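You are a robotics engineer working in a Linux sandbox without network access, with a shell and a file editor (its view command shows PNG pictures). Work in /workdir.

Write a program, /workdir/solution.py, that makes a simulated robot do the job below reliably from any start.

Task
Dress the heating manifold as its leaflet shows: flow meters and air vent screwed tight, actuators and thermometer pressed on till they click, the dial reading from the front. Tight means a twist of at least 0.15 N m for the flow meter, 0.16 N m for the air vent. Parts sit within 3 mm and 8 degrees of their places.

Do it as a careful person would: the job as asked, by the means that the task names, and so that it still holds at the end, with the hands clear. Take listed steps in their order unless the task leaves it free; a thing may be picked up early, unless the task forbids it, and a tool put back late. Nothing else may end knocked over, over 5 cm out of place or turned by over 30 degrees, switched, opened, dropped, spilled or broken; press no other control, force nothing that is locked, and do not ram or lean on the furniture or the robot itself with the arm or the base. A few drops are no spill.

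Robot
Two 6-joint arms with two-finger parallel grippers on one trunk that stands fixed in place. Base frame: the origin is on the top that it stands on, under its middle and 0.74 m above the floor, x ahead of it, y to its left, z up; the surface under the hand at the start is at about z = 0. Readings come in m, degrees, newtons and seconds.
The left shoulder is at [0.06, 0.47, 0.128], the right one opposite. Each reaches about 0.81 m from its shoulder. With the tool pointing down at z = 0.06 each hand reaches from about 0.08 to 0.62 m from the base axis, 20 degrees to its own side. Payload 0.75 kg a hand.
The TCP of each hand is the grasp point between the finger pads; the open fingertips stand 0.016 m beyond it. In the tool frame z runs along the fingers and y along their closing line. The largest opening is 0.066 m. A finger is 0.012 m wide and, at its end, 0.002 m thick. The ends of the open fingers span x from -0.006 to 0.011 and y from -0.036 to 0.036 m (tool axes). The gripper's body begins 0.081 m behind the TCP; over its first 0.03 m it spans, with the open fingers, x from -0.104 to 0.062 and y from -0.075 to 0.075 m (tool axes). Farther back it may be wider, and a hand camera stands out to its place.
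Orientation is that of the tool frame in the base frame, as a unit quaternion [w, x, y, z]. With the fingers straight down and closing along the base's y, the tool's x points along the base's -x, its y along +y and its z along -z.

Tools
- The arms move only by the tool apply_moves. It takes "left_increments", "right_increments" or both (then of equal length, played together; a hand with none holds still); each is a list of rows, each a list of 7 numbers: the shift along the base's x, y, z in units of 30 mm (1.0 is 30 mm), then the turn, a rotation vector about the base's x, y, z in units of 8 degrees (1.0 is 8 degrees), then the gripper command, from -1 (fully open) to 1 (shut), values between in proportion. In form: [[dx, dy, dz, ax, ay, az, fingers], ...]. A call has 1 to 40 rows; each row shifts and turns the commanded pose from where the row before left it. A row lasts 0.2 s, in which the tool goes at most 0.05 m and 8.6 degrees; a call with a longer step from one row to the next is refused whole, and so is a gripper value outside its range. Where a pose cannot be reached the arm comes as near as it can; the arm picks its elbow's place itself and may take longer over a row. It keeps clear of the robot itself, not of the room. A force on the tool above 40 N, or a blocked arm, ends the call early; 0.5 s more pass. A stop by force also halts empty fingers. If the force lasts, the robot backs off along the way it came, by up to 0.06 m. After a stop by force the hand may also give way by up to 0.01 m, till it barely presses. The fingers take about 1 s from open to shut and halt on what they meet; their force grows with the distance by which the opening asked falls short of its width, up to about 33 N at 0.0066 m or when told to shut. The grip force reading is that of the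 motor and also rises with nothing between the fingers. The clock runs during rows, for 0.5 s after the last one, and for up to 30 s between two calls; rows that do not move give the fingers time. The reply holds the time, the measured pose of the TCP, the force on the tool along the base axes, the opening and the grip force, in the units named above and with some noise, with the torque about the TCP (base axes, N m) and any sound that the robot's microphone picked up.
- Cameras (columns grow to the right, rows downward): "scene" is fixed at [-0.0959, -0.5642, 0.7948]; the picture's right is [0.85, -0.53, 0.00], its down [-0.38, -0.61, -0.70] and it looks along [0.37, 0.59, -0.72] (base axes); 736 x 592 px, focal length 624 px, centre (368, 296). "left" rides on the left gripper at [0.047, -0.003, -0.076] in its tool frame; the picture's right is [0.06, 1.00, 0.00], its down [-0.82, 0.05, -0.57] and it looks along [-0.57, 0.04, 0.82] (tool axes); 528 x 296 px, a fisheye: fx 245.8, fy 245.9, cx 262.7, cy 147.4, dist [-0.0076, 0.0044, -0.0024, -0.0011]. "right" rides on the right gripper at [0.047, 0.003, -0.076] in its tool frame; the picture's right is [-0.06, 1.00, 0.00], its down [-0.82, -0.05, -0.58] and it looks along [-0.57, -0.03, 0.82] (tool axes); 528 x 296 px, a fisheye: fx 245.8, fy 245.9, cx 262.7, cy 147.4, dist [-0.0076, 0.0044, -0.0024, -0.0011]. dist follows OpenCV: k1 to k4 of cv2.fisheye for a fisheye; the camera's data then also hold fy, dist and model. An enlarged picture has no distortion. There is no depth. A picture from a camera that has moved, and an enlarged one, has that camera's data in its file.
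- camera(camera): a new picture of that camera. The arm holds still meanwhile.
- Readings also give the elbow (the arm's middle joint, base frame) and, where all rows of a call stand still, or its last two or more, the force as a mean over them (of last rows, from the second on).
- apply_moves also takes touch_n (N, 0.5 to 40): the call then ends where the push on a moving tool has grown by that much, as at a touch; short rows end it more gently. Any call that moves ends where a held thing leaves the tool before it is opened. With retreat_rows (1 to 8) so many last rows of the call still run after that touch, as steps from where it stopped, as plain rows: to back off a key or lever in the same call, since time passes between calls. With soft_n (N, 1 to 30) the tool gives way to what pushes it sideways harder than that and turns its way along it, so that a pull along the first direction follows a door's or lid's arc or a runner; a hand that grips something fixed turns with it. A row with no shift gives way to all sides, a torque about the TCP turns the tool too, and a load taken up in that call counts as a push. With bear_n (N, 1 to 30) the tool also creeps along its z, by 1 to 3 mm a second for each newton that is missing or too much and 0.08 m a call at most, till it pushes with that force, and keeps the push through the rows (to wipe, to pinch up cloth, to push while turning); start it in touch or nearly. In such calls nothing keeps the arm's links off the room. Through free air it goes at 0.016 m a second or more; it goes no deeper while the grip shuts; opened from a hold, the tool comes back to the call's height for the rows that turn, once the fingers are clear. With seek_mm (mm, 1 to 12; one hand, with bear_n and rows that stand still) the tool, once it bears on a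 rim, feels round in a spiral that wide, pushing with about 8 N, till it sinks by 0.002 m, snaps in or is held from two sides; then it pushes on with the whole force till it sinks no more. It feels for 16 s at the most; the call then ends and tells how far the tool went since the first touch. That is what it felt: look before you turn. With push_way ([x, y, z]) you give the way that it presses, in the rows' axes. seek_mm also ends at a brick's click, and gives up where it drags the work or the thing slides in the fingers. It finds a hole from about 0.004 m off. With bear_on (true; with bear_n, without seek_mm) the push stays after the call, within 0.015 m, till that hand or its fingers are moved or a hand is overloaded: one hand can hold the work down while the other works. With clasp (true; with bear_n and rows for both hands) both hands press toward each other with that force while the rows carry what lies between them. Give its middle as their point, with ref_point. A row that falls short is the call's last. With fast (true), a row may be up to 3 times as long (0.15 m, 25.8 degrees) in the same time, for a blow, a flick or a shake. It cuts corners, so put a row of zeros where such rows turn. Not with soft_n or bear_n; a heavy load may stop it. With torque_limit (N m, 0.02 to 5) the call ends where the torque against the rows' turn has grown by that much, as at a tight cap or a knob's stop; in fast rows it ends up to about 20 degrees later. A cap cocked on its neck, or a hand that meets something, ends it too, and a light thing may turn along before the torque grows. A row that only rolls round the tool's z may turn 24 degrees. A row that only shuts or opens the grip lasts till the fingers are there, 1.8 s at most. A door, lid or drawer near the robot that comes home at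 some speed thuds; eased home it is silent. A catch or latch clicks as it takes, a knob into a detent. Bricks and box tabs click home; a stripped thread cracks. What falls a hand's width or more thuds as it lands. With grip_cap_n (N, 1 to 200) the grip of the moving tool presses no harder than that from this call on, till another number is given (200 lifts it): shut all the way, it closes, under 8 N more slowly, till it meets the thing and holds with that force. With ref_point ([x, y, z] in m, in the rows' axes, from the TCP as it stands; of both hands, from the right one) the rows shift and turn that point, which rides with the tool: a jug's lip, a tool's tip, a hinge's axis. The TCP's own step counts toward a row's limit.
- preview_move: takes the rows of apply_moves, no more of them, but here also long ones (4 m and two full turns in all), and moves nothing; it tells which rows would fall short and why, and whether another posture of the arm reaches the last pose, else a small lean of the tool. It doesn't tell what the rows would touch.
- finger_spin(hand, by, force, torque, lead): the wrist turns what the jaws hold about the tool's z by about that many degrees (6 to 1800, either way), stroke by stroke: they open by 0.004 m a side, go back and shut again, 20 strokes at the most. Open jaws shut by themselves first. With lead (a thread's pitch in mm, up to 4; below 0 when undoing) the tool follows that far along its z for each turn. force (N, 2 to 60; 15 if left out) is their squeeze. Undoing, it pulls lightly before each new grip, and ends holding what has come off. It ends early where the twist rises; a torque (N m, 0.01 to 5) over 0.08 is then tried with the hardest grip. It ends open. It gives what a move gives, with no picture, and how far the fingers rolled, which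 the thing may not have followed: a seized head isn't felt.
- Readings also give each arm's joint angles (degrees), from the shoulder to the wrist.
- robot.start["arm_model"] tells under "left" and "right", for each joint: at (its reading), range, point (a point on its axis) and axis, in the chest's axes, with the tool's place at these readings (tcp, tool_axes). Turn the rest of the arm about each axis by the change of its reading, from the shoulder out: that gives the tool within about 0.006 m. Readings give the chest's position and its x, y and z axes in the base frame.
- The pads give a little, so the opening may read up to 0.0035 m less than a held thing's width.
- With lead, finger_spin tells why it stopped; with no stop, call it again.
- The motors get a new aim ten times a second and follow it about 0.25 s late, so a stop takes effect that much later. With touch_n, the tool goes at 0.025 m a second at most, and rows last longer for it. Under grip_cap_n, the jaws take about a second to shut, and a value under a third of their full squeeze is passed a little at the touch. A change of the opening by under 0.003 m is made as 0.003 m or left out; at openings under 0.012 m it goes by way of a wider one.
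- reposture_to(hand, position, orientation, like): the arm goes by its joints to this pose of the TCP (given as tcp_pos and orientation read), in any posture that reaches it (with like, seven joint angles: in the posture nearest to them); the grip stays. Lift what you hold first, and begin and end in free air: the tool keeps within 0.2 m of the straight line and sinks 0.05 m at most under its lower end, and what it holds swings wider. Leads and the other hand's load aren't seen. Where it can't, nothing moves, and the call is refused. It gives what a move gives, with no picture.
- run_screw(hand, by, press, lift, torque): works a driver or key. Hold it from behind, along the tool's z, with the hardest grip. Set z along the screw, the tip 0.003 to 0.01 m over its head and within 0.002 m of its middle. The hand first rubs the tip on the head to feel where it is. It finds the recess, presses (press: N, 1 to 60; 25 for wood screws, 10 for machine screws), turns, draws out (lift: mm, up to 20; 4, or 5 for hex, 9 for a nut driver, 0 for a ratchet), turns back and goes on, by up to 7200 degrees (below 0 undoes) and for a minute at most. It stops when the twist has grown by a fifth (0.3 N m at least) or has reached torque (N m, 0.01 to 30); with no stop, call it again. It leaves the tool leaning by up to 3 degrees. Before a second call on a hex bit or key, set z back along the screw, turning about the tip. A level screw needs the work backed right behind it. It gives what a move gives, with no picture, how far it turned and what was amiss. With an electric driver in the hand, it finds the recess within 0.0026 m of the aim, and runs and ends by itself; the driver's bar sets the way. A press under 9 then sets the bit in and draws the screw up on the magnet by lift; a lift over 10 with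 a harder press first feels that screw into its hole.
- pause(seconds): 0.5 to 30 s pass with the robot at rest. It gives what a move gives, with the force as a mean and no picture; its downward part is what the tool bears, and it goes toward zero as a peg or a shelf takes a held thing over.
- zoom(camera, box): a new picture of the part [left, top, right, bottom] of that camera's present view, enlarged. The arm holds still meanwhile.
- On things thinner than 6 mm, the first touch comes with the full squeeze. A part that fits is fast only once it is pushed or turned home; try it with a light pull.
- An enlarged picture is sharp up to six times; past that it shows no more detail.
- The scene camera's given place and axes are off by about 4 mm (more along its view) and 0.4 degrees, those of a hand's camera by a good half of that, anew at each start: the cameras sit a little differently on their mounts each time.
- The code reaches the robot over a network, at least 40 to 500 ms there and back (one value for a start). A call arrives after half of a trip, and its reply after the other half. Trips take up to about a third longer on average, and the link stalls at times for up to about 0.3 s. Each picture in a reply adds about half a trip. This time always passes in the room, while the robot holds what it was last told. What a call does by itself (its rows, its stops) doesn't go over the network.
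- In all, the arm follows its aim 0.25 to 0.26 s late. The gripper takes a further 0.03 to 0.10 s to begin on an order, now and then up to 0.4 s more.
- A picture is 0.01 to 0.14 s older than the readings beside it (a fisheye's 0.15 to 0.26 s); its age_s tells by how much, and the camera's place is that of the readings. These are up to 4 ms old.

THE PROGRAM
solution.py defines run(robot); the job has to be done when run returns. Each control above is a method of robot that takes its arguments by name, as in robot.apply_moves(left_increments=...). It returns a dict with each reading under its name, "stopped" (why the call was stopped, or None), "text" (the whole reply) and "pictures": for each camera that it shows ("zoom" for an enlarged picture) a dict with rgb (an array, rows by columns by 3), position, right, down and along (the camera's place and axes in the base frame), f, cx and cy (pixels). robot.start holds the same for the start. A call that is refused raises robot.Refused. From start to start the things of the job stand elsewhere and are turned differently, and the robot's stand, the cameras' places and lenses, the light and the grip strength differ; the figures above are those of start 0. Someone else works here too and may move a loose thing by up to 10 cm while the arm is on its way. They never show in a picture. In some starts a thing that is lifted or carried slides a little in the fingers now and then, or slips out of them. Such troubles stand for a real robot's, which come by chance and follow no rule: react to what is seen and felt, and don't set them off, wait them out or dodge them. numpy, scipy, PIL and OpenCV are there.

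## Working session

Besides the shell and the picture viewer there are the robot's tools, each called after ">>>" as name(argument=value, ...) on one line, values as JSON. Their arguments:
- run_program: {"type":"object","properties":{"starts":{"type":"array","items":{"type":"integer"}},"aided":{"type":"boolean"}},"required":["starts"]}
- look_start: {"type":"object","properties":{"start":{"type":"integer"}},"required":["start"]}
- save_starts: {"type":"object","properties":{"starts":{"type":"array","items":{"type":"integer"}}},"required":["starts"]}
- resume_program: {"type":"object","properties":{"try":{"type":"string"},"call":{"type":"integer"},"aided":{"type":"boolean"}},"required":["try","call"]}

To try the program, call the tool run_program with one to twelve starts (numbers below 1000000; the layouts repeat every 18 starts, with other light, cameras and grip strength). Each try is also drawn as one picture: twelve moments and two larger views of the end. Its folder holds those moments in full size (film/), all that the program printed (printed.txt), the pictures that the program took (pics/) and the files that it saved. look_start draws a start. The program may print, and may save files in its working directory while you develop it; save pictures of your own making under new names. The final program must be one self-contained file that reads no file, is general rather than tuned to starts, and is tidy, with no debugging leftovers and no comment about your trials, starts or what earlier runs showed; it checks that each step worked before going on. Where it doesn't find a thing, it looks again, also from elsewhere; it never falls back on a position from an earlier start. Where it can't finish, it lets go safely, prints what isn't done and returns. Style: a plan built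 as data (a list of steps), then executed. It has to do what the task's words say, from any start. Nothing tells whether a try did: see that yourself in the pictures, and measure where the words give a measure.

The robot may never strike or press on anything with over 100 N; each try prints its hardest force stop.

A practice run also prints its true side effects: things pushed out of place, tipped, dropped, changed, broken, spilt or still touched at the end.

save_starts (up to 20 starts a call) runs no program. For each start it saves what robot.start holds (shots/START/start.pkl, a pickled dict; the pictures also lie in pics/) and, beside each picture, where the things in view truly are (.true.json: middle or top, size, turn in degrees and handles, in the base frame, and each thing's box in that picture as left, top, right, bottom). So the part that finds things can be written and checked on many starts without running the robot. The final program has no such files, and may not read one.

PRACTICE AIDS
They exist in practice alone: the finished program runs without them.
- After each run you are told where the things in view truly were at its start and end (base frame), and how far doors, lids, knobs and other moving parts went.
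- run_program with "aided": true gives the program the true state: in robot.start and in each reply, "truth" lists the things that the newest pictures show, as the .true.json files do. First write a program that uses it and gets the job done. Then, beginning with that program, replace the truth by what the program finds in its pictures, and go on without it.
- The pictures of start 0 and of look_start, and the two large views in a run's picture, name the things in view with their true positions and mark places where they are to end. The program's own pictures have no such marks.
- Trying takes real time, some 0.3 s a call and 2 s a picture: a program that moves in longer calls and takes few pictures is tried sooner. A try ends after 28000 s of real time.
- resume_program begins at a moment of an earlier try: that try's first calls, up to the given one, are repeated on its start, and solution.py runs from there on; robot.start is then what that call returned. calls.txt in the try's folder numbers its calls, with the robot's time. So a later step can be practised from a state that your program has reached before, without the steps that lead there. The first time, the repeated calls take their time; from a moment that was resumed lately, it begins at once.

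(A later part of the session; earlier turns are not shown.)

```bash
cd /workdir && wc -l src/*.py && cat build.sh && cat src/a_head.py src/b_kin.py src/d_arm.py
```

```text
   68 src/a_head.py
   35 src/b_kin.py
  319 src/c_fit.py
  203 src/d_arm.py
  156 src/e_parts.py
  129 src/f_rig.py
  166 src/g_find.py
  196 src/h_bench.py
  485 src/i_steps.py
   67 src/j_plan.py
  149 src/t_log.py
 1973 total
#!/bin/bash
cd /workdir; cat src/[a-s]_*.py $(for t in "$@"; do echo src/$t.py; done) > solution.py; python3 -m py_compile solution.py
"""Dress the floor heating manifold as its leaflet shows."""
from copy import copy
from dataclasses import dataclass, field
from functools import lru_cache
from itertools import groupby, product

import cv2
import numpy as np
from scipy.spatial.transform import Rotation

MM = 0.001
UP = np.array([0.0, 0.0, 1.0])


# ---------------------------------------------------------------- geometry

def unit(v):
    v = np.asarray(v, float)
    return v / (np.linalg.norm(v, axis=-1, keepdims=True) + 1e-12)


def turn(axis, degrees):
    return Rotation.from_rotvec(unit(axis) * np.radians(degrees)).as_matrix()


def turn_vector(rotation):
    return Rotation.from_matrix(rotation).as_rotvec(degrees=True)


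def turn_between(a, b):
    """The shortest rotation that takes direction a to direction b."""
    return turn(np.cross(a, b), angle_between(a, b))


def angle_between(a, b):
    return np.degrees(np.arctan2(np.linalg.norm(np.cross(a, b)), np.dot(a, b)))


def heading(v):
    return np.degrees(np.arctan2(v[1], v[0]))


def wrap(degrees):
    return (degrees + 180.0) % 360.0 - 180.0


def pose(position=(0, 0, 0), rotation=np.eye(3)):
    matrix = np.eye(4)
    matrix[:3, :3], matrix[:3, 3] = rotation, position
    return matrix


def inverse(matrix):
    return pose(-matrix[:3, :3].T @ matrix[:3, 3], matrix[:3, :3].T)


def carry(matrix, points):
    return np.asarray(points, float) @ matrix[:3, :3].T + matrix[:3, 3]


def shifted(matrix, shift):
    return pose(matrix[:3, 3] + shift, matrix[:3, :3])


def turned(matrix, rotation, about):
    return pose(about + rotation @ (matrix[:3, 3] - about), rotation @ matrix[:3, :3])


# ---------------------------------------------------------------- kinematics

UPPER_ARM, UPPER_BEND, FOREARM, HAND = 0.3059, 11.31, 0.3, 0.2
AXIS_Y = np.array([0.0, 1.0, 0.0])
DOWN = np.diag([-1.0, 1.0, -1.0])
# Degrees as an arm reads them; its waist turns toward the trunk as the reading grows.
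JOINT_LOW = np.array([-60.0, -100.0, 23.0, -110.0, 12.0, -172.0])
JOINT_HIGH = np.array([76.0, 68.0, 170.0, 110.0, 122.0, 172.0])
SPARE = np.array([2.5, 3.0, 6.0, 15.0, 5.0, 12.0])


def forward(shoulder, joints):
    """Tool pose for the joints: waist, shoulder, elbow, forearm roll, wrist pitch and tool roll."""
    waist, lift, elbow, twist, pitch, roll = joints
    upper, fore = np.radians([lift + UPPER_BEND, lift + elbow])
    reach = [UPPER_ARM * np.sin(upper) + FOREARM * np.sin(fore), 0, UPPER_ARM * np.cos(upper) + FOREARM * np.cos(fore)]
    rotation = (Rotation.from_euler("ZY", [waist, lift + elbow], degrees=True)
                * Rotation.from_euler("ZYZ", [twist, pitch, roll], degrees=True)).as_matrix()
    return pose(shoulder + turn(UP, waist) @ reach + HAND * rotation[:, 2], rotation)


def backward(shoulder, tool, near=np.zeros(6)):
    """Joints for a tool pose, the roll nearest to near's; the elbow is straight where the arm is too short."""
    wrist = tool[:3, 3] - HAND * tool[:3, 2] - shoulder
    span = np.linalg.norm(wrist)
    bend = np.arccos(np.clip((span ** 2 - UPPER_ARM ** 2 - FOREARM ** 2) / (2 * UPPER_ARM * FOREARM), -1, 1))
    upper = (np.arctan2(np.hypot(*wrist[:2]), wrist[2])
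             - np.arctan2(FOREARM * np.sin(bend), UPPER_ARM + FOREARM * np.cos(bend)))
    waist, lift, elbow = heading(wrist), np.degrees(upper) - UPPER_BEND, np.degrees(bend) + UPPER_BEND
    rest = Rotation.from_euler("ZY", [waist, lift + elbow], degrees=True).as_matrix().T @ tool[:3, :3]
    twist, roll = heading(rest[:, 2]), heading([-rest[2, 0], rest[2, 1]])
    pitch = angle_between(rest[:, 2], UP)
    return np.array([waist, lift, elbow, twist, pitch, near[5] + wrap(roll - near[5])])


# ---------------------------------------------------------------- the arms

STIFFNESS = np.array([3.3, 3.3, 3.4, 0.88, 1.9, 0.4])          # N m for each degree
SAG = np.array([0, 0.155, 0.125, 0, 0.3, 0])                   # degrees for each N m of the arm's weight
DRAG = np.array([0.13, 0.235, 0.13, 0.15, 0.17, 0.17])         # degrees that friction takes without a load
OPENING = 66 * MM
# How far off an arm may be: joint zeros (degrees), its foot (m), its camera's place (m) and axes (rad).
ARM_DOUBT = np.array([1.5, 1.0, 1.0, 3.0, 2.0, 2.0, *[2.5 * MM] * 6, *[0.005] * 3])


class Setback(Exception):
    """A step did not go as it should."""


def friction_band(joints):
    """How far each joint's command leads it when it stands freely, and how much more it takes to move it."""
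    elbow = UPPER_ARM * np.sin(np.radians(joints[1] + UPPER_BEND))
    wrist = elbow + FOREARM * np.sin(np.radians(joints[1] + joints[2]))
    hand = wrist + 0.09 * np.sin(np.radians(joints[1] + joints[2] + joints[4]))
    weight = np.array([0, 8.3 * (elbow + hand) + 3.9 * wrist, 3.9 * (wrist - elbow) + 8.3 * (hand - elbow),
                       0, 8.3 * (hand - wrist), 0])
    return -SAG * weight, DRAG + 0.075 * np.abs(weight)


class Arm:
    """One arm: its readings, where its tool truly is, and moves that make up for sag and friction."""

    def __init__(self, rig, name, start):
        self.rig, self.name = rig, name
        self.signs = np.array([-1, 1, 1, -1, 1, -1]) if name == "left" else np.ones(6)
        self.side = 1 if name == "left" else -1
        self.errors = np.zeros(len(ARM_DOUBT))
        self.fingers = -1.0
        self.shoulder = np.array(start["arm_model"][name]["point"][1]) + start["chest position"]
        self.read(start)
        self.command = self.reading
        self.mount = inverse(self.reading) @ View(start["pictures"][name]).pose

    def read(self, reply):
        w, x, y, z = reply[self.name + "_orientation"]
        self.reading = pose(reply[self.name + "_tcp_pos"], Rotation.from_quat([x, y, z, w]).as_matrix())
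        self.posture = [float(angle) for angle in reply[self.name + "_joint angles"]]
        self.joints = backward(self.shoulder, self.reading, np.delete(self.posture, 2) * self.signs)
        self.width = reply[self.name + "_width"]
        self.twist = -np.dot(reply[self.name + "_moment"], self.reading[:3, 2])

    @property
    def tool(self):
        return self.true_tool(self.errors)

    @property
    def camera(self):
        return self.tool @ self.true_mount(self.errors)

    def true_tool(self, errors):
        return forward(self.shoulder + errors[6:9], self.joints + errors[:6])

    def true_mount(self, errors):
        return nudge(self.mount, errors[9:])

    def joints_for(self, tool, margin=0.0):
        """The joint readings at which the tool truly has this pose; None if it can't with so much of SPARE left."""
        joints = backward(self.shoulder + self.errors[6:9], tool) - self.errors[:6]
        mirrored = joints * self.signs
        within = (JOINT_LOW + margin * SPARE < mirrored) & (mirrored < JOINT_HIGH - margin * SPARE)
        return joints if within.all() else None

    def strain(self, tool):
        """How awkward a pose is for the arm; infinite where it has no room to correct it."""
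        joints = self.joints_for(tool, 1.0)
        if joints is None:
            return np.inf
        return (max(0, 45 - joints[2]) / 15) ** 2 + (joints[3] / 60) ** 2 + (joints[5] / 200) ** 2

    def within_reach(self, tool):
        """The pose, moved toward the middle of the arm's range or set more upright, as little as needed."""
        way, tilt = unit((self.hub[:3, 3] - tool[:3, 3]) * [1, 1, 0]), angle_between(tool[:3, 2], -UP)
        for step in range(20):
            righting = turn(np.cross(tool[:3, 2], -UP), min(2 * step, tilt))
            for option in (shifted(tool, 0.01 * step * way), turned(tool, righting, tool[:3, 3])):
                if self.joints_for(option, 0.6) is not None:
                    return option
        return tool

    def over(self, inward, radius, z, tilt=0.0, roll=0.0):
        """A tool pose at a heading toward the robot's middle and a distance from the shoulder, tilted outward."""
        around = turn(UP, -self.side * inward)
        position = self.shoulder * [1, 1, 0] + around @ [radius, 0, z]
        return pose(position, around @ turn(AXIS_Y, -tilt) @ turn(UP, roll) @ DOWN)

    @property
    def rest(self):
        return self.over(0, 0.26, 0.25)

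    @property
    def hub(self):
        return self.over(40, 0.34, 0.26)

    def restate(self):
        """Name the command outright, so that it is known exactly."""
        self.command = forward(self.shoulder, self.joints + friction_band(self.joints)[0])
        x, y, z, w = Rotation.from_matrix(self.command[:3, :3]).as_quat()
        self.rig.call("reposture_to", hand=self.name, position=self.command[:3, 3].tolist(), orientation=[w, x, y, z],
                      like=self.posture)

    def path(self, waypoints, step, ease=True):
        """Joint readings along straight lines of the wrist through the waypoints, slowing down at the end."""
        path = [self.joints]
        for number, tool in enumerate(waypoints, 1):
            start, end = path[-1], self.joints_for(tool)
            if end is None:
                raise Setback(f"the {self.name} arm can't reach {tool[:3, 3].round(3)}")
            a, b = (forward(self.shoulder, joints) @ pose((0, 0, -HAND)) for joints in (start, end))
            length = np.linalg.norm(b[:3, 3] - a[:3, 3])
            swing = np.abs(end - start)[3:].max() / 7 + abs(end[0] - start[0]) / 12
            count = int(np.ceil(max(length / step, swing, 1)))
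            shares = list(np.arange(1, count + 1) / count)
            while ease and number == len(waypoints) and length * (1 - ([0] + shares)[-2]) > 4 * MM:
                shares.insert(-1, 0.4 * ([0] + shares)[-2] + 0.6)
            for share in shares:
                joints = start + share * (end - start)
                wrist = pose(a[:3, 3] + share * (b[:3, 3] - a[:3, 3]), forward(self.shoulder, joints)[:3, :3])
                path.append(backward(self.shoulder, wrist @ pose((0, 0, HAND)), joints))
        return path

    def rows_to(self, commands):
        """Rows that take the command through these poses."""
        rows = []
        for a, b in zip([self.command, *commands], commands):
            shift, swing = b[:3, 3] - a[:3, 3], turn_vector(b[:3, :3] @ a[:3, :3].T)
            count = int(np.ceil(max(np.linalg.norm(shift) / 0.048, np.linalg.norm(swing) / 8.4, 1)))
            rows += [[*shift / count / 0.03, *swing / count / 8, self.fingers]] * count
        return rows

    def still(self, count=2):
        return [[0, 0, 0, 0, 0, 0, self.fingers]] * count

    def play(self, rows, **options):
        """Run rows, in as many calls as they need, and keep track of the command; gives the last reply."""
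        for first in range(0, len(rows), 40):
            some = np.array(rows[first:first + 40], float)
            reply = self.rig.call("apply_moves", **{self.name + "_increments": some.tolist()}, **options)
            for row in some:
                swing = Rotation.from_rotvec(8 * row[3:6], degrees=True).as_matrix()
                self.command = pose(self.command[:3, 3] + 0.03 * row[:3], swing @ self.command[:3, :3])
            if reply["stopped"] or "out of reach" in reply["text"]:
                self.restate()
                if not (reply["stopped"] and options):
                    raise Setback(f"the {self.name} arm was stopped: {reply['stopped'] or 'out of reach'}")
                break
        return reply

    def flex(self, joints, force):
        """How far each joint's command has to lead it for the tool to exert a force."""
        here = forward(self.shoulder, joints)[:3, 3]
        levers = [np.degrees(forward(self.shoulder, joints + step)[:3, 3] - here) / 0.01 for step in np.eye(6) * 0.01]
        return np.array(levers) @ force / STIFFNESS

    def move(self, *waypoints, step=0.04, push=0.0, **options):
        """Go through the waypoints, each joint's command leading it by what sag and friction take; then push down."""
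        path = self.path(waypoints, step)
        ways, commands = np.zeros(6), []
        for before, after in zip(path, path[1:]):
            ways = np.where(np.abs(after - before) > 0.02, np.sign(after - before), ways)
            rest, drag = friction_band(after)
            commands.append(forward(self.shoulder, after + rest + ways * drag))
        if push:
            flex = self.flex(after, -push * UP)
            ways = np.clip(flex / drag, -1, 1)
            commands = commands[:-1] + [forward(self.shoulder, after + rest + ways * drag + flex)] * 2
        return self.play(self.rows_to(commands) + self.still(), **options)

    def sweep(self, tools, pace, **options):
        """Turn through poses round a part; where the tool stands upright it just rolls, by pace degrees a row."""
        if angle_between(tools[-1][:3, 2], -UP) > 4:
            return self.move(*tools, **options)
        degrees = self.joints_for(tools[-1])[5] - self.joints[5]
        count = 1 + int(abs(degrees) / pace)
        row = [0, 0, 0, *self.command[:3, 2] * degrees / count / 8, self.fingers]
        return self.play([row] * count + self.still(), **options)

    def feel_in(self):
        """Bear down and feel round till the held part sinks into its hole."""
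        self.play(self.still(4), bear_n=5, seek_mm=4, push_way=[0, 0, -1])
        self.restate()

    def miss(self, tool):
        """How far the tool is from a pose, with a degree counted as a millimetre."""
        here = self.tool
        return max(np.linalg.norm(tool[:3, 3] - here[:3, 3]),
                   np.linalg.norm(turn_vector(tool[:3, :3] @ here[:3, :3].T)) * MM)

    def settle(self, tool, within=0.8 * MM, tries=4):
        for _ in range(tries):
            if self.miss(tool) < within:
                break
            self.move(tool, step=0.01)

    def open_to(self, width):
        self.fingers = float(np.clip(1 - 2 * width / OPENING, -1, 1))
        self.play(self.still(2))
```

```bash
cd /workdir && cat src/e_parts.py src/f_rig.py
```

```text
# ---------------------------------------------------------------- the kit (mm)

BOARD_TOP = 9 * MM
PORT_X, END_X, RED_Y, BLUE_Y = (-65, -5, 55), 118.1, 50, -45
BAR_TOP, BOSS_TOP, VALVE_TOP, POCKET_TOP = 78.7, 93, 95, 103
NEEDLE = 160.0                                                 # degrees from the dial's lettering to its needle


def manifold_shape():
    """Origin under the plate's middle, the ball valves toward -x, the red bar toward +y."""
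    shape = Shape(2.0)
    shape.box((0, 0, 4.7), (328.2, 168.2, 3), STEEL, 0.3, 2)
    for y, cue in ((RED_Y, RED), (BLUE_Y, BLUE)):
        shape.box((15, y, BAR_TOP - 16.7), (249.4, 33.4, 33.4), BRASS, 4.5, 2)
        shape.box((-136.9, y, BAR_TOP + 7.4), (42.8, 11.1, 8.2), cue, 2)
        shape.box((-134, y, BAR_TOP - 16), (48, 30, 30))
        shape.box((144, y, BAR_TOP - 16), (10, 28, 28))
    for x in (*PORT_X, END_X):
        shape.cylinder((x, RED_Y), BAR_TOP, BOSS_TOP, 12.3, ANY)
        shape.rim((x, RED_Y), BOSS_TOP - 0.3, 12.3, ANY)
        shape.rim((x, RED_Y), BOSS_TOP, 7.6, ANY)
    for x in PORT_X:
        shape.cylinder((x, BLUE_Y), BAR_TOP, BAR_TOP + 5, 16)
        shape.cylinder((x, BLUE_Y), BAR_TOP + 5, VALVE_TOP - 1, 13.3, ANY)
        shape.rim((x, BLUE_Y), VALVE_TOP - 1, 13.3, ANY, 1)
        shape.rim((x, BLUE_Y), VALVE_TOP, 12, ANY)
        shape.cylinder((x, BLUE_Y), VALVE_TOP, VALVE_TOP + 5.2, 1.9, STEEL)
        shape.rim((x, BLUE_Y), VALVE_TOP + 5.2, 1.9, STEEL, 1)
    shape.cylinder((END_X, BLUE_Y), BAR_TOP, POCKET_TOP, 8.8, ANY)
    shape.rim((END_X, BLUE_Y), POCKET_TOP - 0.4, 8.8, ANY)
    shape.rim((END_X, BLUE_Y), POCKET_TOP, 4.5, ANY)
    for x in (-103, 82):
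        shape.box((x, 2.5, 27), (10, 145, 42))
    return shape


def flow_meter_shape():
    shape = Shape(1.5)
    shape.cylinder((0, 0), 0, 15, 6.5)
    shape.drum(15.1, 31.5, 13.1, RED)
    shape.cylinder((0, 0), 31.5, 67, 7.5, ANY)
    shape.rim((0, 0), 33, 7.5, RED, -1, inward=True)
    shape.rim((0, 0), 67, 7.5, ANY, 1)
    for z, side in product(np.arange(39.3, 64, 6), (-1, 1)):
        shape.rim((0, 0), z + 0.23 * side, 7.6, DARK, -1, inward=side > 0, fine=True)
    return shape


def vent_shape():
    shape = Shape(1.5)
    shape.cylinder((0, 0), 0, 21, 6.5)
    shape.drum(21, 52.5, 17, BRASS)
    shape.cylinder((0, 0), 52.5, 56.2, 15)
    shape.rim((0, 0), 56.2, 15, ANY)
    shape.drum(56.2, 64.3, 4.35, GREY)
    return shape


def ring_shape():
    shape = Shape(1.5, bore=13.9)
    shape.drum(1, 8, 19.55, GREY)
    shape.cylinder((0, 0), 8, 15, 16.15)
    shape.rim((0, 0), 15, 16.15, WHITE, -1)
    shape.rim((0, 0), 15, 13.9, DARK, 1)
    shape.rim((0, 0), 15, 13.9, GREY, -1, inward=True)
    shape.rim((0, 0), 1, 13.9, GREY, 1, inward=True)
    return shape


def actuator_shape():
    shape = Shape(1.8)
    shape.drum(0, 45, 21.1, WHITE)
    shape.cylinder((0, 0), 45, 50, 18.05)
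    shape.drum(50, 53, 7.9, BLUE)
    for z, radius in ((0, 16.8), (13.7, 21.15), (19.6, 21.15), (50, 18.05)):
        shape.rim((0, 0), z, radius, ANY)
    return shape


def thermometer_shape():
    shape = Shape(1.5)
    shape.cylinder((0, 0), 0, 20, 4)
    shape.drum(20, 32.5, 20, STEEL)
    shape.rim((0, 0), 33.5, 18.7, WHITE)
    return shape


def dial_shape():
    """The ticks and the needle of the thermometer's dial, whose lettering runs along x."""
    shape, face = Shape(0.8), 33.5 * UP
    shape.cylinder((0, 0), 20, 33, 20)
    for degrees in range(-30, 211, 20):
        out, across, _ = turn(UP, degrees).T
        shape.rod(face + 15 * out, face + 17.2 * out, 0.45, DARK)
        shape.rod(face + 16.1 * out - 0.2 * across, face + 16.1 * out + 0.2 * across, 1.35, DARK)
    shape.rod(face, face + 11 * turn(UP, NEEDLE)[:, 0], 0.45, RED, 1.5)
    return shape


def board_shape():
    shape = Shape(8.0)
    shape.box((0, 0, -4.5), (840, 300, 9), RED)
    return shape


@dataclass(frozen=True, eq=False)
class Kind:
    """A kind of part. Heights count from its foot; the fingers hold it by its drum, from tip upward."""
    name: str
    shape: Shape
    colour: int
    width: float
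    tip: float
    middle: float
    height: float
    lean: float
    least_evidence: float


FLOW_METER = Kind("flow meter", flow_meter_shape(), RED, 26 * MM, 19 * MM, 27 * MM, 69 * MM, 90, 70)
VENT = Kind("air vent", vent_shape(), BRASS, 34 * MM, 27 * MM, 40 * MM, 64 * MM, 90, 110)
RING = Kind("adapter ring", ring_shape(), GREY, 38.5 * MM, 2 * MM, 8 * MM, 15 * MM, 20, 90)
ACTUATOR = Kind("actuator", actuator_shape(), WHITE, 42 * MM, 20 * MM, 27 * MM, 54 * MM, 90, 150)
THERMOMETER = Kind("dial thermometer", thermometer_shape(), STEEL, 40.5 * MM, 21 * MM, 28 * MM, 33.5 * MM, 52, 100)
KINDS = FLOW_METER, VENT, ACTUATOR, THERMOMETER, RING
SCREWED = FLOW_METER, VENT
STEMMED = *SCREWED, THERMOMETER
MANIFOLD, BOARD, DIAL = manifold_shape(), board_shape(), dial_shape()


@dataclass(frozen=True, eq=False)
class Port:
    """A part's place on the manifold, with the heights of its foot as it enters, as it rests loose and when home."""
    name: str
    kind: Kind
    xy: tuple
    mouth: float
    rest: float
    seat: float

    def foot(self, height, spin=0.0):
        return pose(np.array([*self.xy, height]) * MM, turn(UP, spin))

    def holds(self, foot):
        """Whether a foot's pose on the manifold is that of a part that has entered this port."""
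        return (np.linalg.norm(foot[:2, 3] / MM - self.xy) < 3.5
                and foot[2, 3] / MM < self.rest + np.clip(0.6 * (self.mouth - self.rest), 3.5, 4.5))


BOSSES = [Port(f"flow meter {n}", FLOW_METER, (x, RED_Y), BOSS_TOP, 86.6, 82) for n, x in enumerate(PORT_X, 1)]
END_BOSS = Port("air vent", VENT, (END_X, RED_Y), BOSS_TOP, 88, 82)
VALVES = [Port(f"adapter ring {n}", RING, (x, BLUE_Y), VALVE_TOP, 83, 83) for n, x in enumerate(PORT_X, 1)]
COLLARS = [Port(f"actuator {n}", ACTUATOR, (x, BLUE_Y), 98, 93, 92) for n, x in enumerate(PORT_X, 1)]
POCKET = Port("thermometer", THERMOMETER, (END_X, BLUE_Y), POCKET_TOP, 84, 83)


# ---------------------------------------------------------------- the hand as its own camera sees it (mm)

FINGER_EDGE = np.array([(11.88, 11.3, -4), (8.72, 0.13, 15.9), (-1.37, -0.15, 14.96), (-17.86, 4.51, -30)])
FINGER_PATCHES = (
    np.array([(8.7, 0.1, 15.9), (-1.4, -0.15, 15), (-28, 7.3, -57), (-10, 10, -85), (20, 65, -80), (19.5, 38, -52)]),
    np.array([(20, 10, -38), (21.5, 19, -37), (21.5, 35, -37), (19, 45, -39), (5, 62, -55), (-5, 12, -60)]))
WIDE_BOX = (114, 0, 414, 200)


class Fingers:
    """The edges of both fingers near their tips, in the tool's frame."""

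    def __init__(self, width):
        self.width = width

    def corners(self, points):
        return [(points * MM + [0, self.width / 2, 0]) * [1, side, 1] for side in (1, -1)]

    def outline(self, view, placed, blockers=()):
        points, along, out = [], [], []
        for corners in self.corners(FINGER_EDGE):
            for start, end, count in zip(corners, corners[1:], (14, 5, 24)):
                line = np.linspace(start, end, count + 2)[1:-1]
                points += list(line)
                along += [unit(end - start)] * count
                out += list(unit(line - corners.mean(0)))
        outline = Outline(np.array(points), np.array(along), np.array(out), np.full(len(points), DARK))
        return outline.only(view.shows(view.pixel(carry(placed, outline.points))))

    def hide(self, view, placed):
        mask = np.zeros(view.hidden.shape, np.uint8)
        for corners in (corners for patch in FINGER_PATCHES for corners in self.corners(patch)):
            border = np.concatenate([np.linspace(a, b, 12) for a, b in zip(corners, np.roll(corners, -1, 0))])
            cv2.fillPoly(mask, [np.clip(view.pixel(carry(placed, border)), -3000, 3000).astype(np.int32)], 1)
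        view.hidden |= cv2.dilate(mask, np.ones((7, 7), np.uint8)) > 0


# ---------------------------------------------------------------- the robot and what it believes

SEEN = 0.6                                                     # share of a shape's edges that has to show


def gaussian_prior(placed, covariance):
    whiten = np.linalg.inv(np.linalg.cholesky(covariance))
    return lambda at: whiten @ difference(placed, at)


class Rig:
    """Both arms, and a Kalman filter over their errors and the manifold's place (x, y, heading)."""

    def __init__(self, robot):
        self.robot, self.clicks = robot, 0
        self.arms = self.left, self.right = [Arm(self, name, robot.start) for name in ("left", "right")]
        count = len(ARM_DOUBT)
        self.slots = {self.left: slice(0, count), self.right: slice(count, 2 * count)}
        self.doubt = np.concatenate([ARM_DOUBT, ARM_DOUBT, [20 * MM, 20 * MM, 3.0]])
        self.state, self.covariance = np.zeros(len(self.doubt)), np.diag(self.doubt ** 2)
        for arm in self.arms:
            arm.errors = self.state[self.slots[arm]]

    def call(self, control, **arguments):
        try:
            reply = getattr(self.robot, control)(**arguments)
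        except self.robot.Refused as refusal:
            raise Setback(f"{control} was refused: {refusal}") from refusal
        heard = str(reply.get("heard"))
        self.clicks += heard.count("snap") - heard.count("pop")
        for arm in self.arms if "left_tcp_pos" in reply else ():
            arm.read(reply)
        return reply

    def picture(self, camera, box=None):
        reply = self.call("camera", camera=camera) if box is None else self.call(
            "zoom", camera=camera, box=[int(edge) for edge in box])
        return View(reply["pictures"][camera if box is None else "zoom"])

    def look(self, arm, box=WIDE_BOX):
        """A picture from a hand, with the fingers masked."""
        view = self.picture(arm.name, box)
        view.pose = arm.camera
        Fingers(arm.width).hide(view, inverse(arm.true_mount(arm.errors)))
        return view

    def manifold(self, state=None):
        x, y, degrees = (self.state if state is None else state)[-3:]
        return pose((x, y, BOARD_TOP), turn(UP, degrees))

    def put_manifold(self, seen):
        self.state[-3:] = *seen[:2, 3], heading(seen[:3, 0])

    def loosen_manifold(self, shift, degrees):
        self.covariance[-3:, -3:] += np.diag([shift, shift, degrees]) ** 2

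    def learn(self, view, shape, predict, jitter, blockers=(), start=None):
        """Fit a shape whose pose in the view predict(state) gives, and update the filter if it is seen."""
        expected = predict(self.state)
        slopes = np.column_stack([difference(expected, predict(self.state + 0.01 * step)) / (0.01 * size)
                                  for step, size in zip(np.diag(self.doubt), self.doubt)])
        spread = (slopes @ (self.covariance + np.diag(jitter * self.doubt) ** 2) @ slopes.T
                  + np.diag([0.3 * MM] * 3 + [0.001] * 3) ** 2)
        prior = gaussian_prior(expected, spread)
        fit = fit_shape(view, shape, expected if start is None else start, prior, blockers=blockers)
        if fit.support < 0.75:
            guesses = [turned(expected, turn(UP, degrees), np.zeros(3)) for degrees in (-3, 0, 3)]
            found = search_shape(view, shape, guesses, 0.13 * view.f, prior, blockers)
            fit = max(fit, found, key=lambda each: each.support * each.count ** 0.25)
        if fit.support > SEEN:
            gain = self.covariance @ slopes.T @ np.linalg.inv(spread)
            self.state += gain @ difference(expected, fit.placed)
            self.covariance -= gain @ (spread - np.linalg.inv(fit.information)) @ gain.T
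        return fit

    def learn_mount(self, arm):
        slot = self.slots[arm]
        return self.learn(self.picture(arm.name, WIDE_BOX), Fingers(arm.width),
                          lambda state: inverse(arm.true_mount(state[slot])), 0.05)

    def learn_manifold(self, arm, view, blockers=(), start=None):
        """Gives the manifold's pose as this view shows it, or None; blockers are (shape, pose) pairs."""
        slot, blockers = self.slots[arm], [(shape, inverse(view.pose) @ where) for shape, where in blockers]

        def predict(state):
            return inverse(arm.true_tool(state[slot]) @ arm.true_mount(state[slot])) @ self.manifold(state)

        fit = self.learn(view, MANIFOLD, predict, 0.1, blockers, start)
        view.pose = arm.camera
        return view.pose @ fit.placed if fit.support > SEEN else None
```

```bash
cd /workdir && cat src/g_find.py src/h_bench.py
```

```text
# ---------------------------------------------------------------- finding things

def level_grid(xs, ys, z):
    return np.stack(np.broadcast_arrays(xs[:, None], ys[None], z), -1)


def likely_places(view, shape, cue, level, foot, step, headings=(0,)):
    """Where a view, laid flat, best shows the shape's section at a level in its colour: (score, pose), best first."""
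    grid = level_grid(np.arange(-0.12, 0.62, step), np.arange(-0.72, 0.72, step), foot + level)
    points = carry(inverse(view.pose), grid)
    pixels = view.pixel(points)
    shown = view.shows(pixels) & (points[..., 2] > 0.01)
    if not shown.any():
        return []
    chart = view.read(np.full(len(grid), cue), pixels)
    chart = np.clip(chart - np.median(chart[shown]), -1.5, 1.5) * shown
    size = max(np.hypot(*(np.abs(solid[:2]) + solid[3:5])) for solid in shape.solids) + 7 * step
    span = step * np.arange(-int(size / step), int(size / step) + 1)
    scores = []
    for degrees in headings:
        around = level_grid(span, span, level) @ turn(UP, degrees)
        gaps = shape.distance(around.reshape(-1, 3)).reshape(around.shape[:2])
        inside, outside = gaps < 0, (2 * step < gaps) & (gaps < 7 * step)
        scores.append(cv2.filter2D(chart, -1, inside / inside.sum() - 0.8 * outside / outside.sum()))
    best = np.max(scores, 0)
    peaks = np.argwhere((best >= cv2.dilate(best, np.ones((17, 17), np.uint8))) & (best > 0))
    places = [(best[i, j], pose([*grid[i, j, :2], foot], turn(UP, headings[np.argmax([s[i, j] for s in scores])])))
              for i, j in peaks]
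    return sorted(places, key=lambda place: -place[0])


def find_level(view, shape, cue, level, step):
    """The best fit of a long thing that lies level on the board's top."""
    fits = []
    for _, place in likely_places(view, shape, cue, level, BOARD_TOP, step, range(0, 360, 4))[:2]:
        for flip in (0, 180):
            guess = inverse(view.pose) @ place @ pose(rotation=turn(UP, flip))
            prior = gaussian_prior(guess, np.diag([0.05, 0.03, 0.015, 0.06, 0.06, 0.1]) ** 2)
            guesses = [guess @ pose((along, 0, 0), turn(UP, degrees))
                       for along in (-0.06, -0.03, 0, 0.03, 0.06) for degrees in (-3, 0, 3)]
            span = 0.02 * view.f / np.linalg.norm(guess[:3, 3])
            fit = search_shape(view, shape, guesses, span, prior, pitch=2, tries=8)
            fits.append(fit_shape(view, shape, fit.placed, prior, reaches=(8, 8, 6, 4, 3, 2, 1.5, 1.2)))
    return max(fits, key=lambda fit: fit.support * fit.count ** 0.25, default=Fit(np.eye(4)))


@dataclass(eq=False)
class Part:
    """A part, its foot's pose, the share of its edges that the picture showed, and their length less the rest's."""
    kind: Kind
    pose: np.ndarray
    support: float = 1.0
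    evidence: float = 0.0
    tries: int = 0

    @property
    def middle(self):
        return carry(self.pose, UP * self.kind.middle)

    @property
    def tilt(self):
        return angle_between(self.pose[:3, 2], UP)

    def among(self, parts, within=25 * MM):
        return any(np.linalg.norm(self.middle - part.middle) < within for part in parts)


def part_points(kind):
    return np.array([(*turn(UP, degrees)[0, :2] * radius, z + end * half)
                     for _, _, z, radius, _, half in kind.shape.solids
                     for end in (-1, 0, 1) for degrees in range(0, 360, 30)])


def resting(kind, point, tilt=0, toward=0, sight=UP):
    """The pose of a part on the board, its middle on a line of sight through a point, its top tilted to a heading."""
    placed = pose(rotation=turn(UP, toward) @ turn(AXIS_Y, tilt)) @ pose(-UP * kind.middle)
    height = BOARD_TOP - carry(placed, part_points(kind))[:, 2].min() + 5 * MM * (kind in STEMMED and tilt == 0)
    return shifted(placed, point + sight * (height - point[2]) / sight[2])


def any_pose(kind, point, view):
    """Guesses for all the ways in which a part that shows at a point may rest."""
    ways = [(0, 0), *((kind.lean, toward) for toward in range(0, 360, 30))] + [(180, 0)] * (kind not in SCREWED)
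    return [resting(kind, point, *way, view.pose[:3, 3] - point) for way in ways]


def fit_part(view, kind, guesses, span, blockers, doubt, axes=np.eye(3)):
    """The part as it best fits the view within span of a guessed pose; the first guess is the likeliest.

    doubt: how far it may lie from the guess along (mm) and about (degrees) the axes. blockers: (shape, pose) pairs.
    """
    eye, middle, axes = inverse(view.pose), UP * kind.middle, view.pose[:3, :3].T @ axes
    guesses, blockers = [eye @ guess for guess in guesses], [(shape, eye @ where) for shape, where in blockers]
    pixels = span * view.f / np.linalg.norm(carry(guesses[0], middle))
    by_tilt = {}
    for guess, start in best_starts(view, kind.shape, guesses, pixels, blockers, max(1.5, pixels / 10)):
        by_tilt.setdefault(round(angle_between(guess[:3, 2], eye[:3, 2]) / 10), []).append((guess, start))
    parts = [Part(kind, view.pose @ guesses[0], 0.0)]
    for guess, start in (pair for group in by_tilt.values() for pair in group[:2 + len(group) // 16]):
        def prior(at):
            return np.concatenate([(carry(at, middle) - carry(guess, middle)) @ axes / MM,
                                   turn_vector(at[:3, :3] @ guess[:3, :3].T) @ axes]) / doubt

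        fit = fit_shape(view, kind.shape, start, prior, (4, 3, 2, 1.5, 1.2), blockers)
        evidence = fit.count * (2 * fit.support - 1) * kind.shape.spacing - 3 * np.sum(prior(fit.placed) ** 2)
        evidence *= 1 if angle_between(guess[:3, 2], guesses[0][:3, 2]) < 40 else 0.75
        part = Part(kind, view.pose @ fit.placed, fit.support, evidence)
        parts.append(read_dial(view, part) if kind is THERMOMETER and fit.support > 0.35 else part)
    return max(parts, key=lambda part: part.evidence)


def read_dial(view, part):
    """Turn a thermometer's pose so that its dial's lettering runs along x; without a needle it is no thermometer."""
    if carry(inverse(part.pose), view.pose[:3, 3])[2] < part.kind.height:
        return part
    placed = inverse(view.pose) @ part.pose
    angles, radii = np.radians(np.arange(360.0))[:, None], np.linspace(3 * MM, 13 * MM, 12)
    face = np.stack(np.broadcast_arrays(radii * np.cos(angles), radii * np.sin(angles), part.kind.height), -1)
    redness = view.read(np.full(360, RED), view.pixel(carry(placed, face))).mean(1)
    redness -= np.median(redness)
    if redness.max() < 0.12:
        return Part(part.kind, part.pose, 0.0)
    near = redness.argmax() + np.arange(-15, 16)
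    placed = placed @ pose(rotation=turn(UP, np.average(near, weights=np.maximum(redness[near % 360], 0) ** 2) - NEEDLE))
    strict = copy(view)
    strict.leniency = 0.0
    prior = gaussian_prior(placed, np.diag([4 * MM] * 3 + [0.1, 0.1, 0.15]) ** 2)
    guesses = [placed @ pose(rotation=turn(UP, degrees)) for degrees in (0, -5, 5)]
    starts = best_starts(strict, DIAL, guesses, 2.5 * MM * view.f / np.linalg.norm(placed[:3, 3]), (), 1.0)[:2]
    fits = [fit_shape(strict, DIAL, start, prior, (2, 1.5, 1.2, 1.2)) for _, start in starts]
    fit = max(fits, key=lambda fit: fit.support, default=Fit(placed))
    return Part(part.kind, view.pose @ (fit.placed if fit.support > 0.7 else placed), max(part.support, fit.support),
                part.evidence + 150 * (fit.support > 0.7))


def fit_resting(view, kind, guesses, span, blockers):
    tilt = 8 if kind is RING else 2
    return fit_part(view, kind, guesses, span, blockers, (20, 20, 5, tilt, tilt, 20))


def in_plain_view(view, point, blockers):
    """Whether the view shows all round a point, from well above it."""
    eye, around = view.pose[:3, 3], point + [0.02 * turn(UP, degrees)[0] for degrees in range(0, 360, 45)]
    return (angle_between(eye - point, UP) < 58 and view.shows(view.pixel(carry(inverse(view.pose), around))).all()
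            and not any(shape.hides(carry(inverse(where), eye), carry(inverse(where), [point, point * [1, 1, 0]])).all()
                        for shape, where in blockers))


def detect(view, blockers, expected=()):
    """All loose parts in a view: each kind is fitted where one is expected, and where a patch of its colour shows."""
    parts, found = [], []
    for kind in KINDS:
        patches = [place[:3, 3] + UP * kind.middle for score, place in
                   likely_places(view, kind.shape, kind.colour, kind.middle, BOARD_TOP, 2 * MM) if score > 0.22]
        trials = [[part.pose, *any_pose(kind, part.middle, view)] for part in expected if part.kind is kind]
        trials += [any_pose(kind, patch, view) for patch in patches if in_plain_view(view, patch, blockers)][:8]
        for guesses in trials:
            sure = [part for part in parts if part.evidence > 1.4 * part.kind.least_evidence]
            if not Part(kind, guesses[0]).among(sure, 20 * MM):
                parts.append(fit_resting(view, kind, guesses, 17 * MM, blockers))
    for part in sorted(parts, key=lambda part: -part.evidence):
        if part.evidence > part.kind.least_evidence and not part.among(found):
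            found.append(part)
    return found


# ---------------------------------------------------------------- room for the hands

HAND_BOXES = (((-19, -75, -98), (20, 75, -74)), ((20, -9, -93), (61, 9, -73)),
              ((-113, -22, -137), (-62, 22, -95)), ((-38, -26, -200), (31, 26, -85)))
LEANS = (0, *(way * lean for lean in (8, 16, 24, 32, 40, 48, 60, 75, 90, 105, 120, 135) for way in (1, -1)))
SPINS = range(0, 360, 15)
STEEPEST = 52                                                  # degrees of the tool from the vertical
TRAVEL_FLOOR = 0.1                                             # clears every loose part, seen or not
APPROACH_GAP, RELEASE_GAP = 16 * MM, 9 * MM


def box_points(low, high, spacing):
    lines = [np.linspace(a, b, 1 + int(np.ceil((b - a) / spacing))) for a, b in zip(low, high)]
    points = np.stack(np.meshgrid(*lines), -1).reshape(-1, 3)
    return points[((points == low) | (points == high)).any(1)]


@lru_cache
def hand_points(width):
    """Points all over the hand, in the tool's frame."""
    points = [box_points(low, high, 13) for low, high in HAND_BOXES]
    for z in range(16, -75, -6):
        back, front = (np.interp(z, [-75, -55, 16], edge) for edge in ([-19, -27, -1.4], [20, 29, 8.7]))
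        inner, outer = np.interp(z, [-55, 16], [7, 0]), np.interp(z, [-55, -37, 16], [27, 25, 2])
        section = [(back, inner), (front, inner), (0.6 * back, outer), (3, outer), (0.85 * front, outer)]
        points.append([(x, side * (y + width / 2 / MM), z) for x, y in section for side in (1, -1)])
    return np.vstack(points) * MM


def grip(kind, lean, spin):
    """The tool's pose in a part's frame, spun about its axis and leant about the closing line."""
    rotation, angle = turn(UP, spin) @ turn(AXIS_Y, -lean) @ DOWN, np.radians(abs(lean))
    height = kind.tip + (6 * np.cos(angle) + 5 * np.sin(angle)) * MM if abs(lean) < STEEPEST else kind.middle
    pad = np.array([0 if lean == 0 and kind in SCREWED else 3.5, 0, 10]) * MM
    return pose(UP * height - rotation @ pad, rotation)


def backed(tool, distance):
    return tool @ pose((0, 0, -distance))


def standoff(kind):
    """How far back the open fingers stand just clear of a part."""
    return max(30 * MM, kind.height - kind.tip + 6 * MM)


class Bench:
    """What is known to stand on the table, and the ways for the hands among it."""

    def __init__(self, rig):
        self.rig, self.board_place = rig, np.eye(4)
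        self.loose, self.holders, self.mounted = [], [], {}
        self.chance, self.whim = np.random.default_rng(0), 0.0
        self.body, self.leaflet = Shape(), Shape()
        self.body.cylinder((0, 0), 0, 600, 60)
        for arm in rig.arms:
            self.body.cylinder(arm.shoulder[:2] / MM, 0, 25, 110)
            self.body.cylinder(arm.shoulder[:2] / MM, 0, 175, 84)
            self.body.cylinder(arm.shoulder[:2] / MM, 175, 220, 70)
        self.leaflet.box((100, 0, 100), (200, 900, 400))

    @property
    def board(self):
        return self.rig.manifold() @ self.board_place

    def handiest(self, kind):
        """The loose parts of a kind; one that has failed twice waits, and one that stands comes before one that lies."""
        return sorted((part for part in self.loose if part.kind is kind),
                      key=lambda part: (part.tries // 2, part.tilt > 45, -part.tries, -part.evidence))

    def note_loose(self, kind, foot):
        """Remember where a part was left, or may have fallen; it is the next to be looked at."""
        self.loose.append(Part(kind, foot, evidence=np.inf))

    def note_holder(self, kind, foot):
        """Remember the empty holder that a part with a stem was drawn from."""
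        self.holders = [(kind, foot)] + [held for held in self.holders if np.linalg.norm((held[1] - foot)[:3, 3]) > 0.02]

    def fixtures(self, besides=None):
        """The manifold and what is on it, as (shape, pose) pairs."""
        manifold = self.rig.manifold()
        return [(MANIFOLD, manifold), *((port.kind.shape, manifold @ foot)
                                        for port, foot in self.mounted.items() if port is not besides)]

    def obstacles(self, besides=None):
        """All that the hands keep off; the leaflet is taken to lean back from anywhere behind the board."""
        board = self.board
        behind = unit(board[:3, 1] * np.sign(board[0, 1]))
        leaflet = pose(board[:3, 3] + 0.165 * behind, turn(UP, heading(behind)) @ turn(AXIS_Y, 17))
        return [*self.fixtures(besides), (self.body, np.eye(4)), (self.leaflet, leaflet),
                *((part.kind.shape, part.pose) for part in self.loose if part is not besides)]

    def room(self, points, obstacles):
        """The least gap between the points and anything; the ground, well known, may come nearer."""
        ground = min(points[:, 2].min(), BOARD.distance(carry(inverse(self.board), points)).min())
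        room = 3 * ground + 3 * MM
        for shape, where in obstacles:
            local = carry(inverse(where), points)
            local = local[shape.within(local, 0.04)]
            room = min(room, shape.distance(local).min() if len(local) else 0.04)
        return room

    def cost(self, arm, tools, width, obstacles):
        """How hard it is for a hand to take all these poses, give or take a whim; infinite if it can't."""
        tilt = angle_between(tools[0][:3, 2], -UP)
        strain = max(arm.strain(tool) for tool in tools) if tilt < STEEPEST else np.inf
        if strain == np.inf:
            return strain
        room = self.room(np.vstack([carry(tool, hand_points(width)) for tool in tools]), obstacles) / MM
        crowding = (max(0, 12 - room) / 4) ** 2 if room > 2.5 else np.inf
        return strain + (tilt / 25) ** 2 + crowding + self.whim * self.chance.random()

    def grips(self, arm, kind, foot, rise, gap, besides, leans=LEANS):
        """{(lean, spin): cost} for the grips with which a hand can come to a part's pose, and lift it by rise."""
        obstacles, costs = self.obstacles(besides), {}
        for lean, spin in product(leans, SPINS):
            tool = foot @ grip(kind, lean, spin)
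            tools = [tool, backed(tool, standoff(kind) / 2), backed(tool, standoff(kind)), shifted(tool, rise * UP)]
            costs[lean, spin] = self.cost(arm, tools, kind.width + gap, obstacles)
        return {key: cost for key, cost in costs.items() if cost < np.inf}

    def turning_grip(self, port, degrees):
        """(degrees, arm, (lean, spin)): the best grip for turning a part in its port by as much of that as it can."""
        for most in (60, 30, 15):
            change, options = np.clip(degrees, -most, most), []
            for arm in self.rig.arms:
                starts, ends = (self.grips(arm, port.kind, self.rig.manifold() @ port.foot(port.seat, spin), 0,
                                           RELEASE_GAP, port) for spin in (0, change))
                options += [(cost + ends[key], arm, key) for key, cost in starts.items() if key in ends]
            if options:
                return change, *min(options, key=lambda option: option[0])[1:]
        raise Setback(f"no hand can take the {port.name}")

    def vantage(self, point, nearest=0.13):
        """The hand, and the pose for it, that best looks down on a point from a distance; None if there is none."""
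        obstacles = self.obstacles()
        for distance in (nearest, nearest + 0.05):
            options = [(arm, backed(pose(point, turn(UP, spin) @ turn(AXIS_Y, lean) @ DOWN), distance))
                       for arm in self.rig.arms for lean in (0, 15, -15, 30, -30) for spin in range(0, 360, 30)]
            costs = [self.cost(arm, [tool, backed(tool, -0.02)], OPENING, obstacles) for arm, tool in options]
            if min(costs) < np.inf:
                return options[np.argmin(costs)]
        return None

    def route(self, arm, goal, load=np.zeros((0, 3)), besides=None):
        """Waypoints up, across and down to a goal, as low as is clear; load: points of what the hand holds."""
        obstacles, points = self.obstacles(besides), np.vstack([hand_points(round(arm.width, 3)), load])

        def sweep(path):
            return np.vstack([carry(forward(arm.shoulder + arm.errors[6:9], joints + arm.errors[:6]), points)
                              for joints in path])

        start, options = arm.tool, []
        for via, height in product(([], [arm.hub]), np.arange(max(start[2, 3], goal[2, 3]), 0.33, 0.015)):
            way = [arm.within_reach(shifted(tool, UP * (height - tool[2, 3]))) for tool in (start, *via, goal)] + [goal]
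            if any(arm.joints_for(tool) is None for tool in way):
                continue
            up, most, whole = (arm.path(way[:count], 0.015, ease=False) for count in (1, -1, len(way)))
            across = sweep(most[len(up) - 1:])
            if across[:, 2].min() > TRAVEL_FLOOR:
                ends = self.room(sweep(whole[1:len(up)] + whole[len(most):]), obstacles)
                allowed = min(self.room(carry(tool, points), obstacles) for tool in (start, goal))
                options.append((min(self.room(across, obstacles), ends + max(14 * MM, 18 * MM - allowed)), way))
                if options[-1][0] > 16 * MM:
                    break
        room, way = max(options, key=lambda option: option[0], default=(0, None))
        if room < 6 * MM:
            raise Setback(f"the {arm.name} hand has no clear way to {goal[:3, 3].round(3)}")
        return way

    def free_spots(self, part):
        """Points on the board with room for a part and the hand, the best first."""
        grid = level_grid(np.arange(-0.375, 0.38, 0.03), np.arange(-0.105, 0.11, 0.03), 0.02).reshape(-1, 3)
        grid = carry(self.board, grid)
        obstacles = self.obstacles(part) + [(kind.shape, foot) for kind, foot in self.holders]
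        room = np.min([shape.distance(carry(inverse(where), grid)) for shape, where in obstacles], 0)
        merit = np.minimum(room, 0.1) - 0.25 * np.linalg.norm(grid - part.middle, axis=1)
        return [grid[i] for i in np.argsort(-merit) if room[i] > 0.05]

    def longest_stroke(self, port):
        """(arm, lean, spins): the widest clockwise sweep that a hand can make round a part in its port."""
        foot, obstacles, strokes = self.rig.manifold() @ port.foot(port.seat), self.obstacles(port), []
        for arm, lean in product(self.rig.arms, LEANS[:9]):
            spins = range(0, -720, -10)
            tools = [foot @ grip(port.kind, lean, spin) for spin in spins[:36]]
            clear = [self.cost(arm, [tool, shifted(tool, 6 * MM * UP), backed(tool, standoff(port.kind))],
                               port.kind.width + RELEASE_GAP, obstacles) < np.inf for tool in tools]
            for is_clear, run in groupby(spins, key=lambda spin: clear[-spin // 10 % 36]):
                run = list(run)
                if is_clear and len(run) > 3:
                    strokes.append((10 * len(run) - 4 * abs(lean), arm, lean, run))
        if not strokes:
            raise Setback(f"no hand can turn the {port.name}")
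        return max(strokes, key=lambda stroke: stroke[0])[1:]
```

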